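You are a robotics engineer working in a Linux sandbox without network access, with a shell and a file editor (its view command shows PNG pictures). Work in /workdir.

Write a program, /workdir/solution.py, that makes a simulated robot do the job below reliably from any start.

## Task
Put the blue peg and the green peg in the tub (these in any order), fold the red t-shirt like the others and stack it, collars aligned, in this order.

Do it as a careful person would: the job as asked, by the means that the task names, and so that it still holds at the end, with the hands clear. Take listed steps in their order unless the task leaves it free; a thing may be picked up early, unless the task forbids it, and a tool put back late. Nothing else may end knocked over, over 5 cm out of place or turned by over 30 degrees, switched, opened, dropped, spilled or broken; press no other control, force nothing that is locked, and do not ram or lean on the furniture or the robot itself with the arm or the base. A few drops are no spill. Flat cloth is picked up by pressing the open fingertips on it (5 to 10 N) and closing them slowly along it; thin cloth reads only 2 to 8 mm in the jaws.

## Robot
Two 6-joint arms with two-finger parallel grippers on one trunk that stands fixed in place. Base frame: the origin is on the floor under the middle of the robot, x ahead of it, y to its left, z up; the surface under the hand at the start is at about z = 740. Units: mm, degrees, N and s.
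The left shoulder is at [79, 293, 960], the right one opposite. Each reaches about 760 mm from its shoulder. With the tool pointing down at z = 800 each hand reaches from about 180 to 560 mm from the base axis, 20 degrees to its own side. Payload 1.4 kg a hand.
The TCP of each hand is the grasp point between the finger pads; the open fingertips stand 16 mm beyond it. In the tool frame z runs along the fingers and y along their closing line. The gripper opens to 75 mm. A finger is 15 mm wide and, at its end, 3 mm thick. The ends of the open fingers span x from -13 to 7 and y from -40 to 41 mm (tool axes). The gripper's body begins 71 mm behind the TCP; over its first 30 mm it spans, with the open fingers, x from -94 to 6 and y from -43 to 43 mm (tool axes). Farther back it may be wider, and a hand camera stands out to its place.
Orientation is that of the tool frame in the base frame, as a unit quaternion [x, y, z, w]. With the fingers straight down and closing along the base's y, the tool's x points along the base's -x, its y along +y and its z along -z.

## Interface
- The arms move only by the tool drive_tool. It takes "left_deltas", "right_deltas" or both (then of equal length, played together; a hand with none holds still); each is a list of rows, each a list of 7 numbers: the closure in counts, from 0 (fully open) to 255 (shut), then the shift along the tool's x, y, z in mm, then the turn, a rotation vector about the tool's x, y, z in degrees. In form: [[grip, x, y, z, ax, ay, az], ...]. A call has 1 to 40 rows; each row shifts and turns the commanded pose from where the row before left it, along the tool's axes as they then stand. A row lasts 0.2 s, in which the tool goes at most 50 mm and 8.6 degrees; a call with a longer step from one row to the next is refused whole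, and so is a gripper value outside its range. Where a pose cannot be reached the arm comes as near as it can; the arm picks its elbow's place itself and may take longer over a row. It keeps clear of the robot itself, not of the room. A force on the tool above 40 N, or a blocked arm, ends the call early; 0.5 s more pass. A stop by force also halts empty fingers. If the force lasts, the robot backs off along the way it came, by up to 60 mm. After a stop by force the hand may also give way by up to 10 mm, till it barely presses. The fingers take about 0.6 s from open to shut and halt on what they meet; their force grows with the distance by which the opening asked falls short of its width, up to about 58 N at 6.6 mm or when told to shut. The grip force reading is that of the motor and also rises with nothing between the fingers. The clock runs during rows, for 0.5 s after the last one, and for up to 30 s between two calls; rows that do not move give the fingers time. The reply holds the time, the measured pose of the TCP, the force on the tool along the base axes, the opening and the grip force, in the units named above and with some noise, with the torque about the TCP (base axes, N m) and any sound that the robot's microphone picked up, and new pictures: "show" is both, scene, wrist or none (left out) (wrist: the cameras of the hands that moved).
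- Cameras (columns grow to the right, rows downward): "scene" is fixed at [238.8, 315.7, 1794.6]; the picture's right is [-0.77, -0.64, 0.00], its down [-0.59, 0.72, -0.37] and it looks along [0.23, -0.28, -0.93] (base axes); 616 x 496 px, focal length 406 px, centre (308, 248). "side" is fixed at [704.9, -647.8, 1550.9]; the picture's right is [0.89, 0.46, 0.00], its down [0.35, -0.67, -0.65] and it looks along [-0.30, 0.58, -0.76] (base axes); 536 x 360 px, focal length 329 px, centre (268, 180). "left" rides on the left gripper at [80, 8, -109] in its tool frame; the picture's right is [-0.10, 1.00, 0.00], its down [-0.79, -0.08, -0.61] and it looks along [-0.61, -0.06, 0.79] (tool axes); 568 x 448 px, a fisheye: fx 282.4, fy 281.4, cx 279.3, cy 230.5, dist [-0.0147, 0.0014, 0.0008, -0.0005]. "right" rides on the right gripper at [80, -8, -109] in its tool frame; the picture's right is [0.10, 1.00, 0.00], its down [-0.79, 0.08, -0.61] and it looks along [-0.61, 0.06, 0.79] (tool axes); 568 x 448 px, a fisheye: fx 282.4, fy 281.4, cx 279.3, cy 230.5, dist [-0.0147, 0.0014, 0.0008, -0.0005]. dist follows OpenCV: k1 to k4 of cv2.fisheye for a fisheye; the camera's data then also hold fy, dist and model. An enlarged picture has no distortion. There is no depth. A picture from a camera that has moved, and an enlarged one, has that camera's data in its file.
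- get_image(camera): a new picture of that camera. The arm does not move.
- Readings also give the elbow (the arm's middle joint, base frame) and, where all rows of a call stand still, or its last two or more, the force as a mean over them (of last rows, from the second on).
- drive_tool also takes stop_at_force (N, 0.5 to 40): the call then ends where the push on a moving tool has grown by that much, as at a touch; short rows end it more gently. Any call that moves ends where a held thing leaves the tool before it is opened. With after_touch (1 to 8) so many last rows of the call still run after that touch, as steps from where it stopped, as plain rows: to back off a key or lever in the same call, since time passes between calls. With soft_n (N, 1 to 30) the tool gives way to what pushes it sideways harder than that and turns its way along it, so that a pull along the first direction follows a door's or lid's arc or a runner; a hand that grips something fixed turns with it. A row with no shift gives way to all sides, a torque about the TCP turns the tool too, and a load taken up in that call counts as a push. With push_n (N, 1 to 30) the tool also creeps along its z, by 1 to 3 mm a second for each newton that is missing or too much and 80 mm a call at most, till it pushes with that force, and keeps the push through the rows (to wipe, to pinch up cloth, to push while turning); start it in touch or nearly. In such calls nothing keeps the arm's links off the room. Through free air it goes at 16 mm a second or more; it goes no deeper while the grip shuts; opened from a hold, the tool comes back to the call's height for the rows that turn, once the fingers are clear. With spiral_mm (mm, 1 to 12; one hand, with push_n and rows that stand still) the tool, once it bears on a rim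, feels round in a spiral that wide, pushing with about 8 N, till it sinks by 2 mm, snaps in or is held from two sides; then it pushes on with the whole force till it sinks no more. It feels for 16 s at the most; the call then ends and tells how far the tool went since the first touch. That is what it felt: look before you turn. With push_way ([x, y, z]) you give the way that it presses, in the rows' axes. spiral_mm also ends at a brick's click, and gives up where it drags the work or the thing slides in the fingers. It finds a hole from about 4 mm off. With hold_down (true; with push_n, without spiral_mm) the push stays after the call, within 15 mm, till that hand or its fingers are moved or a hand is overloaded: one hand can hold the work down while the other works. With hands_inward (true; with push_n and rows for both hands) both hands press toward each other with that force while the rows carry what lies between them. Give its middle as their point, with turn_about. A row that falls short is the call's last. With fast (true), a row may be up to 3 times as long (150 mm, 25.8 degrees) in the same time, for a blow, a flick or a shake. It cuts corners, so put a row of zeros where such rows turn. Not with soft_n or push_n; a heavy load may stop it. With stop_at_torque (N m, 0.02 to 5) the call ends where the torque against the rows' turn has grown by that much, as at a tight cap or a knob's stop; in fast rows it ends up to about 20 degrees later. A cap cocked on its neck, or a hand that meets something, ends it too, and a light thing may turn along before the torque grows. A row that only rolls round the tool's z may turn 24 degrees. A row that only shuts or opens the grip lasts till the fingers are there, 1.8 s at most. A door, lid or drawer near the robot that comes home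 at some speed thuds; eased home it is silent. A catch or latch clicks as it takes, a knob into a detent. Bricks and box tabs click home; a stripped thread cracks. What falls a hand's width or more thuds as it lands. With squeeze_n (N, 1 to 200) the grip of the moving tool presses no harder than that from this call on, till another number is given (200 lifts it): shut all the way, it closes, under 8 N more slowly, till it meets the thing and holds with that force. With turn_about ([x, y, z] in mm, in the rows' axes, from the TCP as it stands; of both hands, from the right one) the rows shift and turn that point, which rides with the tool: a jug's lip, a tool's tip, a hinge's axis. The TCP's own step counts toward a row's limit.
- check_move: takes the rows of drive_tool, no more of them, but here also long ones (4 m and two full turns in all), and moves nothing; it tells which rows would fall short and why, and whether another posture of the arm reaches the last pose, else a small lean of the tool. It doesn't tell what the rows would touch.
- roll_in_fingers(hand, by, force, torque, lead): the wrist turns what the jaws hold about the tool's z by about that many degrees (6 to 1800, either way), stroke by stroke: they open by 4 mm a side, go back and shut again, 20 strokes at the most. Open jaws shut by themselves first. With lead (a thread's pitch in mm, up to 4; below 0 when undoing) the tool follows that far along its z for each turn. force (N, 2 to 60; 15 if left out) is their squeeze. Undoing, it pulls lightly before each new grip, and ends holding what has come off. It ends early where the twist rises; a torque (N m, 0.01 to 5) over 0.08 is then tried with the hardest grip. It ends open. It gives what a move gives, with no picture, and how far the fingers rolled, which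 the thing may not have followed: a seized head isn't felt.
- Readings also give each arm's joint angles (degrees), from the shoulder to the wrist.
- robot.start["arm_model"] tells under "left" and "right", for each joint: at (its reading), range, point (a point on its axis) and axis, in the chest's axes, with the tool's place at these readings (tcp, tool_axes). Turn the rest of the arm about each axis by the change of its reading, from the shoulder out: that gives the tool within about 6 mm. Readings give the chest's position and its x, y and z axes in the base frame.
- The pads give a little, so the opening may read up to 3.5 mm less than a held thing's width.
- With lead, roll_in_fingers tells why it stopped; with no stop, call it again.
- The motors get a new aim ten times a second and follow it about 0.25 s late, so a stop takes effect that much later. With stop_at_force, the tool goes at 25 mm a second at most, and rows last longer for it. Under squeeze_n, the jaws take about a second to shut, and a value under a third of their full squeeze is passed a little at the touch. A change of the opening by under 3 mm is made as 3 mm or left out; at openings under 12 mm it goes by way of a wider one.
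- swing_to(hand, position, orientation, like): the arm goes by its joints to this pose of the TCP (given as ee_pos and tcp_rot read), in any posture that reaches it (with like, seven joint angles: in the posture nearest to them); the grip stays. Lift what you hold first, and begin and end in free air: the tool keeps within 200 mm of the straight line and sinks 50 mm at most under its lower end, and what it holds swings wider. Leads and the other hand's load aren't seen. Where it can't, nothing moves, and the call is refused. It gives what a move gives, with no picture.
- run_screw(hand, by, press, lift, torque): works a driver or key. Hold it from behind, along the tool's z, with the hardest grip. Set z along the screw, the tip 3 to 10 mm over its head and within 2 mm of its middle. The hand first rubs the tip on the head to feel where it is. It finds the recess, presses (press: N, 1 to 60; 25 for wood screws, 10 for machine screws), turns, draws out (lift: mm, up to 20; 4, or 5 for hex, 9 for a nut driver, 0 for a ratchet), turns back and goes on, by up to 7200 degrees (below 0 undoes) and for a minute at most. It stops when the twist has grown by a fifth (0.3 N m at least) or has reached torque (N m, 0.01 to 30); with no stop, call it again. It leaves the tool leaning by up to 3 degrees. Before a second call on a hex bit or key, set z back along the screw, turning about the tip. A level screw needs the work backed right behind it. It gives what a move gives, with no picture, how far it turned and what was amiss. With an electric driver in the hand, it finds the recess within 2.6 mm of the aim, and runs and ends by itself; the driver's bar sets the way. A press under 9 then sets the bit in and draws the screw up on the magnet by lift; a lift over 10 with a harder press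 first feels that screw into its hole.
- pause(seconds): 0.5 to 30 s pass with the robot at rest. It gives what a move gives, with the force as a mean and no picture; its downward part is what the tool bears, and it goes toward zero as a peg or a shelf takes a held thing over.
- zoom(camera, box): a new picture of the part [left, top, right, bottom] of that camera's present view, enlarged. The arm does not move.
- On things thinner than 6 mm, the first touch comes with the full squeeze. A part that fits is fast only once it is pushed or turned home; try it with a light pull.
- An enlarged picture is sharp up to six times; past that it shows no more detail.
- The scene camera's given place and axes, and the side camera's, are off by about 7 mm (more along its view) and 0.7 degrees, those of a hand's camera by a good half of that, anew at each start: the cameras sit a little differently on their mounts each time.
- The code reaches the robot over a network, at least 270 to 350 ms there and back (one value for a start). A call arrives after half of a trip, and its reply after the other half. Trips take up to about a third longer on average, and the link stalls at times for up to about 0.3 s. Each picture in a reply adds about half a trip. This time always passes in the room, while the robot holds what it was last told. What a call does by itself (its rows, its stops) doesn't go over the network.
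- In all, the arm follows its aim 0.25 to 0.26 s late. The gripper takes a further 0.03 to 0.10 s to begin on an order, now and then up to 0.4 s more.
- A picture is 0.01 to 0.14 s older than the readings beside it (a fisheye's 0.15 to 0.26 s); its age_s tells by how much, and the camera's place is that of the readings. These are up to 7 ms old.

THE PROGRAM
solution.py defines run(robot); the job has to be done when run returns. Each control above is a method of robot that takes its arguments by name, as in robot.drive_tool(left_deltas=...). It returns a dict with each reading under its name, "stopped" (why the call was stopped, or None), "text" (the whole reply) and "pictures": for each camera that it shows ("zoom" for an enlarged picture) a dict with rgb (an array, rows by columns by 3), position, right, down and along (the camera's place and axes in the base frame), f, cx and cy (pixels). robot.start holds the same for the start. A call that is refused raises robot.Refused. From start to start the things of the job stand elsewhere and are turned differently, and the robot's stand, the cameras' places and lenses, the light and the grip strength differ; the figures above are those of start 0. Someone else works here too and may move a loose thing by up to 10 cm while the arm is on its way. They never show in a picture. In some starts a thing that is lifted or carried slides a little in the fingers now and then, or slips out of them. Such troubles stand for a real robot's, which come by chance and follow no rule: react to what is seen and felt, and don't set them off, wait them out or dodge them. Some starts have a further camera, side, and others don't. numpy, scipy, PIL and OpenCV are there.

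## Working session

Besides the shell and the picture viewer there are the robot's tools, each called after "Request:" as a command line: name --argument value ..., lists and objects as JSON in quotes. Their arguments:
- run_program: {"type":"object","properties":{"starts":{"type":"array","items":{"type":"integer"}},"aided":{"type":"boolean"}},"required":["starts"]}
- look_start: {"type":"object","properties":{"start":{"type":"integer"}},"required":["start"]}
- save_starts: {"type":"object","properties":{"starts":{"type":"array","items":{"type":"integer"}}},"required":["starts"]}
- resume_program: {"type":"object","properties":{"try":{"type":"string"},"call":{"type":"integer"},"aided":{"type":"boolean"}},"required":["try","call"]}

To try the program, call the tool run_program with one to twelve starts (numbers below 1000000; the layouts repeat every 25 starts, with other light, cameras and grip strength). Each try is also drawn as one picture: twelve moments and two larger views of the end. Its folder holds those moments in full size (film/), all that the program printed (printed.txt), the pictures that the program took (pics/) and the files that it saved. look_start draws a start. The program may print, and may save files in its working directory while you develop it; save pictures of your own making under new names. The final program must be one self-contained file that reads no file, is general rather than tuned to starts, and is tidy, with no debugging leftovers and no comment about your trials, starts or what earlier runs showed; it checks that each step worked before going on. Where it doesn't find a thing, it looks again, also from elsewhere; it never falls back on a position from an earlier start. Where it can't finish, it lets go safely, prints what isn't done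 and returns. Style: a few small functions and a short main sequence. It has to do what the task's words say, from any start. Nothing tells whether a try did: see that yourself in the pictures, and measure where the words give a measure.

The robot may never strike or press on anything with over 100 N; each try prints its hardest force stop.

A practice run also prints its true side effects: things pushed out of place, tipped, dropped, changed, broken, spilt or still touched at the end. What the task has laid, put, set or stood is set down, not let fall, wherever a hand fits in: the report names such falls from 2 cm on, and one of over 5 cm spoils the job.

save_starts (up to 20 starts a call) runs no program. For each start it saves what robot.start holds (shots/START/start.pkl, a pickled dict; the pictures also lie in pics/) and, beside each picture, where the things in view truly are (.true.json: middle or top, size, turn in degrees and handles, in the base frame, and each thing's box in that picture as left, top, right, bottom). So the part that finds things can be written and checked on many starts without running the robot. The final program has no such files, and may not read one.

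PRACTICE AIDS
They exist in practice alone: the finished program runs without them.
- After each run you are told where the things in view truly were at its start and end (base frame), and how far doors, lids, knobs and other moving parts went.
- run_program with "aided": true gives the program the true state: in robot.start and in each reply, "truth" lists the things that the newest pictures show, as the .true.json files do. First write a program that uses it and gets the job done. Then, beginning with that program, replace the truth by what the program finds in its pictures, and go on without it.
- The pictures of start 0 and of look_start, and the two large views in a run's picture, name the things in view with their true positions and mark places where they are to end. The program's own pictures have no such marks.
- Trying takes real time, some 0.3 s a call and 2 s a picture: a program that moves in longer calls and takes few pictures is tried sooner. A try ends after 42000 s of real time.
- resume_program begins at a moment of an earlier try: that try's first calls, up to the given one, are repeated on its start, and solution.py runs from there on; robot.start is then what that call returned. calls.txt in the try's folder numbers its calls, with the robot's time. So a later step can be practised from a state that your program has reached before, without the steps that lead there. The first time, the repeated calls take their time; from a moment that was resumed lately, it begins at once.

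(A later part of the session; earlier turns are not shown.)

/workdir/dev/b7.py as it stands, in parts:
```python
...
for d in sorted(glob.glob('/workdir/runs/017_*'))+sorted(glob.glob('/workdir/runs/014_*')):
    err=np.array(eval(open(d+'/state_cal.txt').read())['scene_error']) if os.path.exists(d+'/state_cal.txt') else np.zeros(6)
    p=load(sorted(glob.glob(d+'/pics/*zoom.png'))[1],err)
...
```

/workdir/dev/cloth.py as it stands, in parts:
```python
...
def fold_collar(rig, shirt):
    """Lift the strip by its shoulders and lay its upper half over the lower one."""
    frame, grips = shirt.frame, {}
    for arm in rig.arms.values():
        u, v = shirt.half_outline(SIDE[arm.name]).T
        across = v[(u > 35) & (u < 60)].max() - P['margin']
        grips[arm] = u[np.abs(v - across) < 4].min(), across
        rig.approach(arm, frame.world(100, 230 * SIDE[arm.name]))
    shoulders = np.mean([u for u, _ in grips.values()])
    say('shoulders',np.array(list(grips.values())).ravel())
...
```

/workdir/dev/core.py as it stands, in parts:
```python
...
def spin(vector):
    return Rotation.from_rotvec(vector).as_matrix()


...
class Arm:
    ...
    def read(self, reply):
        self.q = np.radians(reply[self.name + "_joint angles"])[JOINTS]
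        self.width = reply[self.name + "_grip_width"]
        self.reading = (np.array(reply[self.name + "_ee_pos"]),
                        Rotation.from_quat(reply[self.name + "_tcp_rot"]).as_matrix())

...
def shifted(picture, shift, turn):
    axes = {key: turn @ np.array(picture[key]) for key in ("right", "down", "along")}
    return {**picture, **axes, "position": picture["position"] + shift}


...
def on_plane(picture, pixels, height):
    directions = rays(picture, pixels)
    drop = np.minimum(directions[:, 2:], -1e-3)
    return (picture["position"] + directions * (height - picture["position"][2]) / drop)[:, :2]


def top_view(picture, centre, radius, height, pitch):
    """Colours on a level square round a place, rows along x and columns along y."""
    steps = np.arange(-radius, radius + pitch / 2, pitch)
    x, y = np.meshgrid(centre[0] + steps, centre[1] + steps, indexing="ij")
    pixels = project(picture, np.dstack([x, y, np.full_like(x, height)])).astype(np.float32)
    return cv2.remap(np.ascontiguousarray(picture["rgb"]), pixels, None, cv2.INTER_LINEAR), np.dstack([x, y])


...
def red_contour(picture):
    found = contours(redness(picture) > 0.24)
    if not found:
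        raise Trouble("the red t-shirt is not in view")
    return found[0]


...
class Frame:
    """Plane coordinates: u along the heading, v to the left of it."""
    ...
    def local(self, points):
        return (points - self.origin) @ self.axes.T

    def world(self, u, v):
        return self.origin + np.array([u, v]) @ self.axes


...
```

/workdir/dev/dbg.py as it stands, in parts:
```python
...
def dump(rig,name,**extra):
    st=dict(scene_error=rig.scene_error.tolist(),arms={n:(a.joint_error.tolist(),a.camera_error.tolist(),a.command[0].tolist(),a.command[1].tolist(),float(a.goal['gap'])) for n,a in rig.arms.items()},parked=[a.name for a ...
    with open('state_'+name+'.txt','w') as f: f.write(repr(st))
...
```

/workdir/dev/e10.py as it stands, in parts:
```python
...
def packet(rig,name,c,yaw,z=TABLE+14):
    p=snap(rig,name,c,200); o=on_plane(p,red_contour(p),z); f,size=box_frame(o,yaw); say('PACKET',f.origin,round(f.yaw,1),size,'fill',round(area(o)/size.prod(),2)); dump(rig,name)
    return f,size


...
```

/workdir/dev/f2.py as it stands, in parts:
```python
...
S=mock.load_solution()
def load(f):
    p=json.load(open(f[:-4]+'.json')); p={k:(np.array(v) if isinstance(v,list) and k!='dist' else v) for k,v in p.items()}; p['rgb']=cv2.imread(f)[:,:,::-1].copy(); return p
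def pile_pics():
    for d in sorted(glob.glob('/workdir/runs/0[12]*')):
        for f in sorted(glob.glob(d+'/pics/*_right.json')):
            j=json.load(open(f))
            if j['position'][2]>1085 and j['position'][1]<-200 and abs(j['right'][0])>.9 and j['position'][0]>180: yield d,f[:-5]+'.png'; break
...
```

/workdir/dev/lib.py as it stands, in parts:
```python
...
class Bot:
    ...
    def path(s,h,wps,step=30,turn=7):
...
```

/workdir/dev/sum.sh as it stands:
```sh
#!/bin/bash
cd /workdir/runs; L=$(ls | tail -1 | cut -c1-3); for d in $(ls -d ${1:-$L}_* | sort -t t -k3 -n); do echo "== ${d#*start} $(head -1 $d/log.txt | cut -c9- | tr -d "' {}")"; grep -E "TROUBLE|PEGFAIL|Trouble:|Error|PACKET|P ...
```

View /workdir/m0.png

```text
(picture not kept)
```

```bash
cd /workdir; python3 -c "
import json
for t in json.load(open('shots/0/pics/000_scene.true.json'))['things']:
    if 'shirt' in t['name'] or 'pile' in t['name']: print(t)
d=json.load(open('shots/0/pics/000_scene.true.json')); print({k:v for k,v in d.items() if k!='things'})"
```

```text
{'name': 'red t-shirt', 'centre': [444.0, 15.0, 742.0], 'corners': [[677.0, 179.0, 742.0], [332.0, 269.0, 743.0], [326.0, -236.0, 743.0], [674.0, -154.0, 742.0]], 'top_z': 748.0, 'own_corners': [[677.0, 179.0, 742.0], [674.0, -154.0, 742.0], [326.0, -236.0, 743.0], [332.0, 269.0, 743.0]], 'lies_open': 1.0, 'neck': [241.0, 17.0, 742.0], 'box': [218, 186, 409, 375]}
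{'name': 'folded yellow t-shirt', 'centre': [339.0, -402.0, 771.0], 'size': [189.0, 229.0, 21.0], 'yaw': -86.0, 'tilt': 0, 'foot_top_z': [761.0, 782.0], 'box': [412, 166, 485, 228]}
{'name': 'folded blue t-shirt', 'centre': [352.0, -407.0, 750.0], 'size': [189.0, 229.0, 21.0], 'yaw': -89.0, 'tilt': 0, 'foot_top_z': [738.0, 762.0], 'box': [422, 208, 454, 227]}
{'time_s': 0.0}
```

```bash
cd /workdir/dev; cat > f4.py <<'EOF'
from f2 import *
O=[]
for d in sorted(glob.glob('/workdir/runs/'+sys.argv[1]+'_*')):
    log=open(d+'/log.txt').read()
    if 'crease' not in log.replace('crease,','') or not os.path.exists(d+'/packet.png'): continue
    st=eval(open(d+'/state_cal.txt').read()); e=np.array(st['scene_error'])
    L=[l for l in log.split('\n') if ' LOOK ' in l][-1]; x=[float(t) for t in re.findall(r'-?\d+\.?\d*',L.split('LOOK')[1])]; fr=S.Frame(x[:2],x[2])
    sh=[float(t) for t in re.findall(r'-?\d+\.?\d*',[l for l in log.split('\n') if '] shoulders' in l][-1].split('shoulders')[1])]
    zs=sorted(glob.glob(d+'/pics/*_zoom.png')); lefts=sorted(glob.glob(d+'/pics/*_left.png'))
    both=[f for f in lefts if os.path.exists(f.replace('left','right'))][1]   # collar pinch check
    z=[f for f in zs if f>both][0]; p=S.shifted(load(z),e[:3],S.spin(e[3:]))
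    u,v=fr.local(S.on_plane(p,S.red_contour(p),S.CLOTH)).T; um=u[abs(v)<50].max()
    print(d[-3:],'grip mid',round((sh[1]-sh[3])/2,1),'hem u',round(um),[(round(v[abs(u-um+k)<10].max()),round(v[abs(u-um+k)<10].min())) for k in (20,60,100,140)],'before',x[3+5:3+8],x[11+5:11+8])
    rgb,pl=S.top_view(p,fr.world(250,0),220,744,1.15); O.append(rgb[::-1,::-1,::-1])
while len(O)%5:O.append(O[0]*0)
cv2.imwrite('/workdir/m0.png',np.vstack([np.hstack(O[k:k+5]) for k in range(0,len(O),5)]))
EOF
python3 f4.py 022; for s in 100 101 112 104; do grep -E "fold_collar|crease" /workdir/runs/022_start$s/log.txt | tail -2 | cut -c9-150; done
```

```text
100 grip mid 1.7 hem u 254 [(77, -97), (81, -99), (38, -104), (55, -103)] before [85.0, 85.0, 83.0] [85.0, 83.0, 83.0]
101 grip mid -4.1 hem u 269 [(87, -86), (91, -90), (93, -95), (89, -101)] before [87.0, 85.0, 84.0] [83.0, 82.0, 80.0]
102 grip mid 1.4 hem u 260 [(113, -103), (113, -114), (112, -112), (106, -138)] before [100.0, 102.0, 103.0] [120.0, 118.0, 110.0]
103 grip mid 6.1 hem u 263 [(89, -88), (93, -88), (97, -92), (90, -96)] before [86.0, 80.0, 79.0] [88.0, 89.0, 91.0]
104 grip mid 1.1 hem u 268 [(76, -76), (83, -82), (82, -89), (80, -93)] before [96.0, 96.0, 94.0] [64.0, 54.0, 51.0]
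106 grip mid 3.5 hem u 263 [(90, -91), (95, -97), (98, -104), (91, -113)] before [83.0, 88.0, 88.0] [94.0, 90.0, 87.0]
108 grip mid 2.0 hem u 263 [(86, -80), (89, -85), (62, -86), (62, -30)] before [81.0, 81.0, 82.0] [91.0, 86.0, 83.0]
110 grip mid 7.1 hem u 265 [(77, -98), (82, -96), (87, -99), (90, -95)] before [85.0, 85.0, 85.0] [86.0, 83.0, 83.0]
112 grip mid -0.5 hem u 268 [(108, -78), (108, -84), (108, -90), (104, -94)] before [91.0, 91.0, 90.0] [85.0, 83.0, 80.0]
 200.8 fold_collar l goal [475.2  89.2 770. ] off [ 0.1 -4.6  2. ] rot [ 0.2 -0.8  0.5] F [-7.5  1.6  0.4] w 2.4 
 200.8 fold_collar r goal [472.2 -64.8 770. ] off [ 0.7  2.8 -0.9] rot [-0.2  0.  -1. ] F [-8.3 -2.6  1. ] w 2.6 
 180.3 fold_collar l goal [470.7  43.7 770. ] off [-2.7 -0.  -1.1] rot [-0.  -0.   0.4] F [-7.5  3.3  0.6] w 2.3 
 180.3 fold_collar r goal [ 476.5 -116.6  770. ] off [-0.4  1.9 -0.2] rot [ 0.1 -0.7 -0.9] F [-7.8 -1.8  1.6] w 2.7 
 180.8 fold_collar l goal [461.   -0.1 770. ] off [-2.3 -4.1 -2.3] rot [ 0.1 -0.4  0.6] F [-8.6  3.5 -0.2] w 2.3 
 180.8 fold_collar r goal [ 464.2 -154.8  770. ] off [ 1.5  4.3 -0.6] rot [ 0.3 -0.6 -1.1] F [-6.3 -0.1  1.6] w 2.3 
 192.4 fold_collar l goal [454.7 166.6 770. ] off [ 0.3 -1.1 -1.2] rot [-0.1  0.   0.9] F [-6.  -0.2 -0.4] w 1.8 
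 192.4 fold_collar r goal [454.3  24.4 770. ] off [-1.6 -0.4 -1.7] rot [-0.2  0.3 -0.4] F [-7.7 -4.1  0.4] w 2.8 
```

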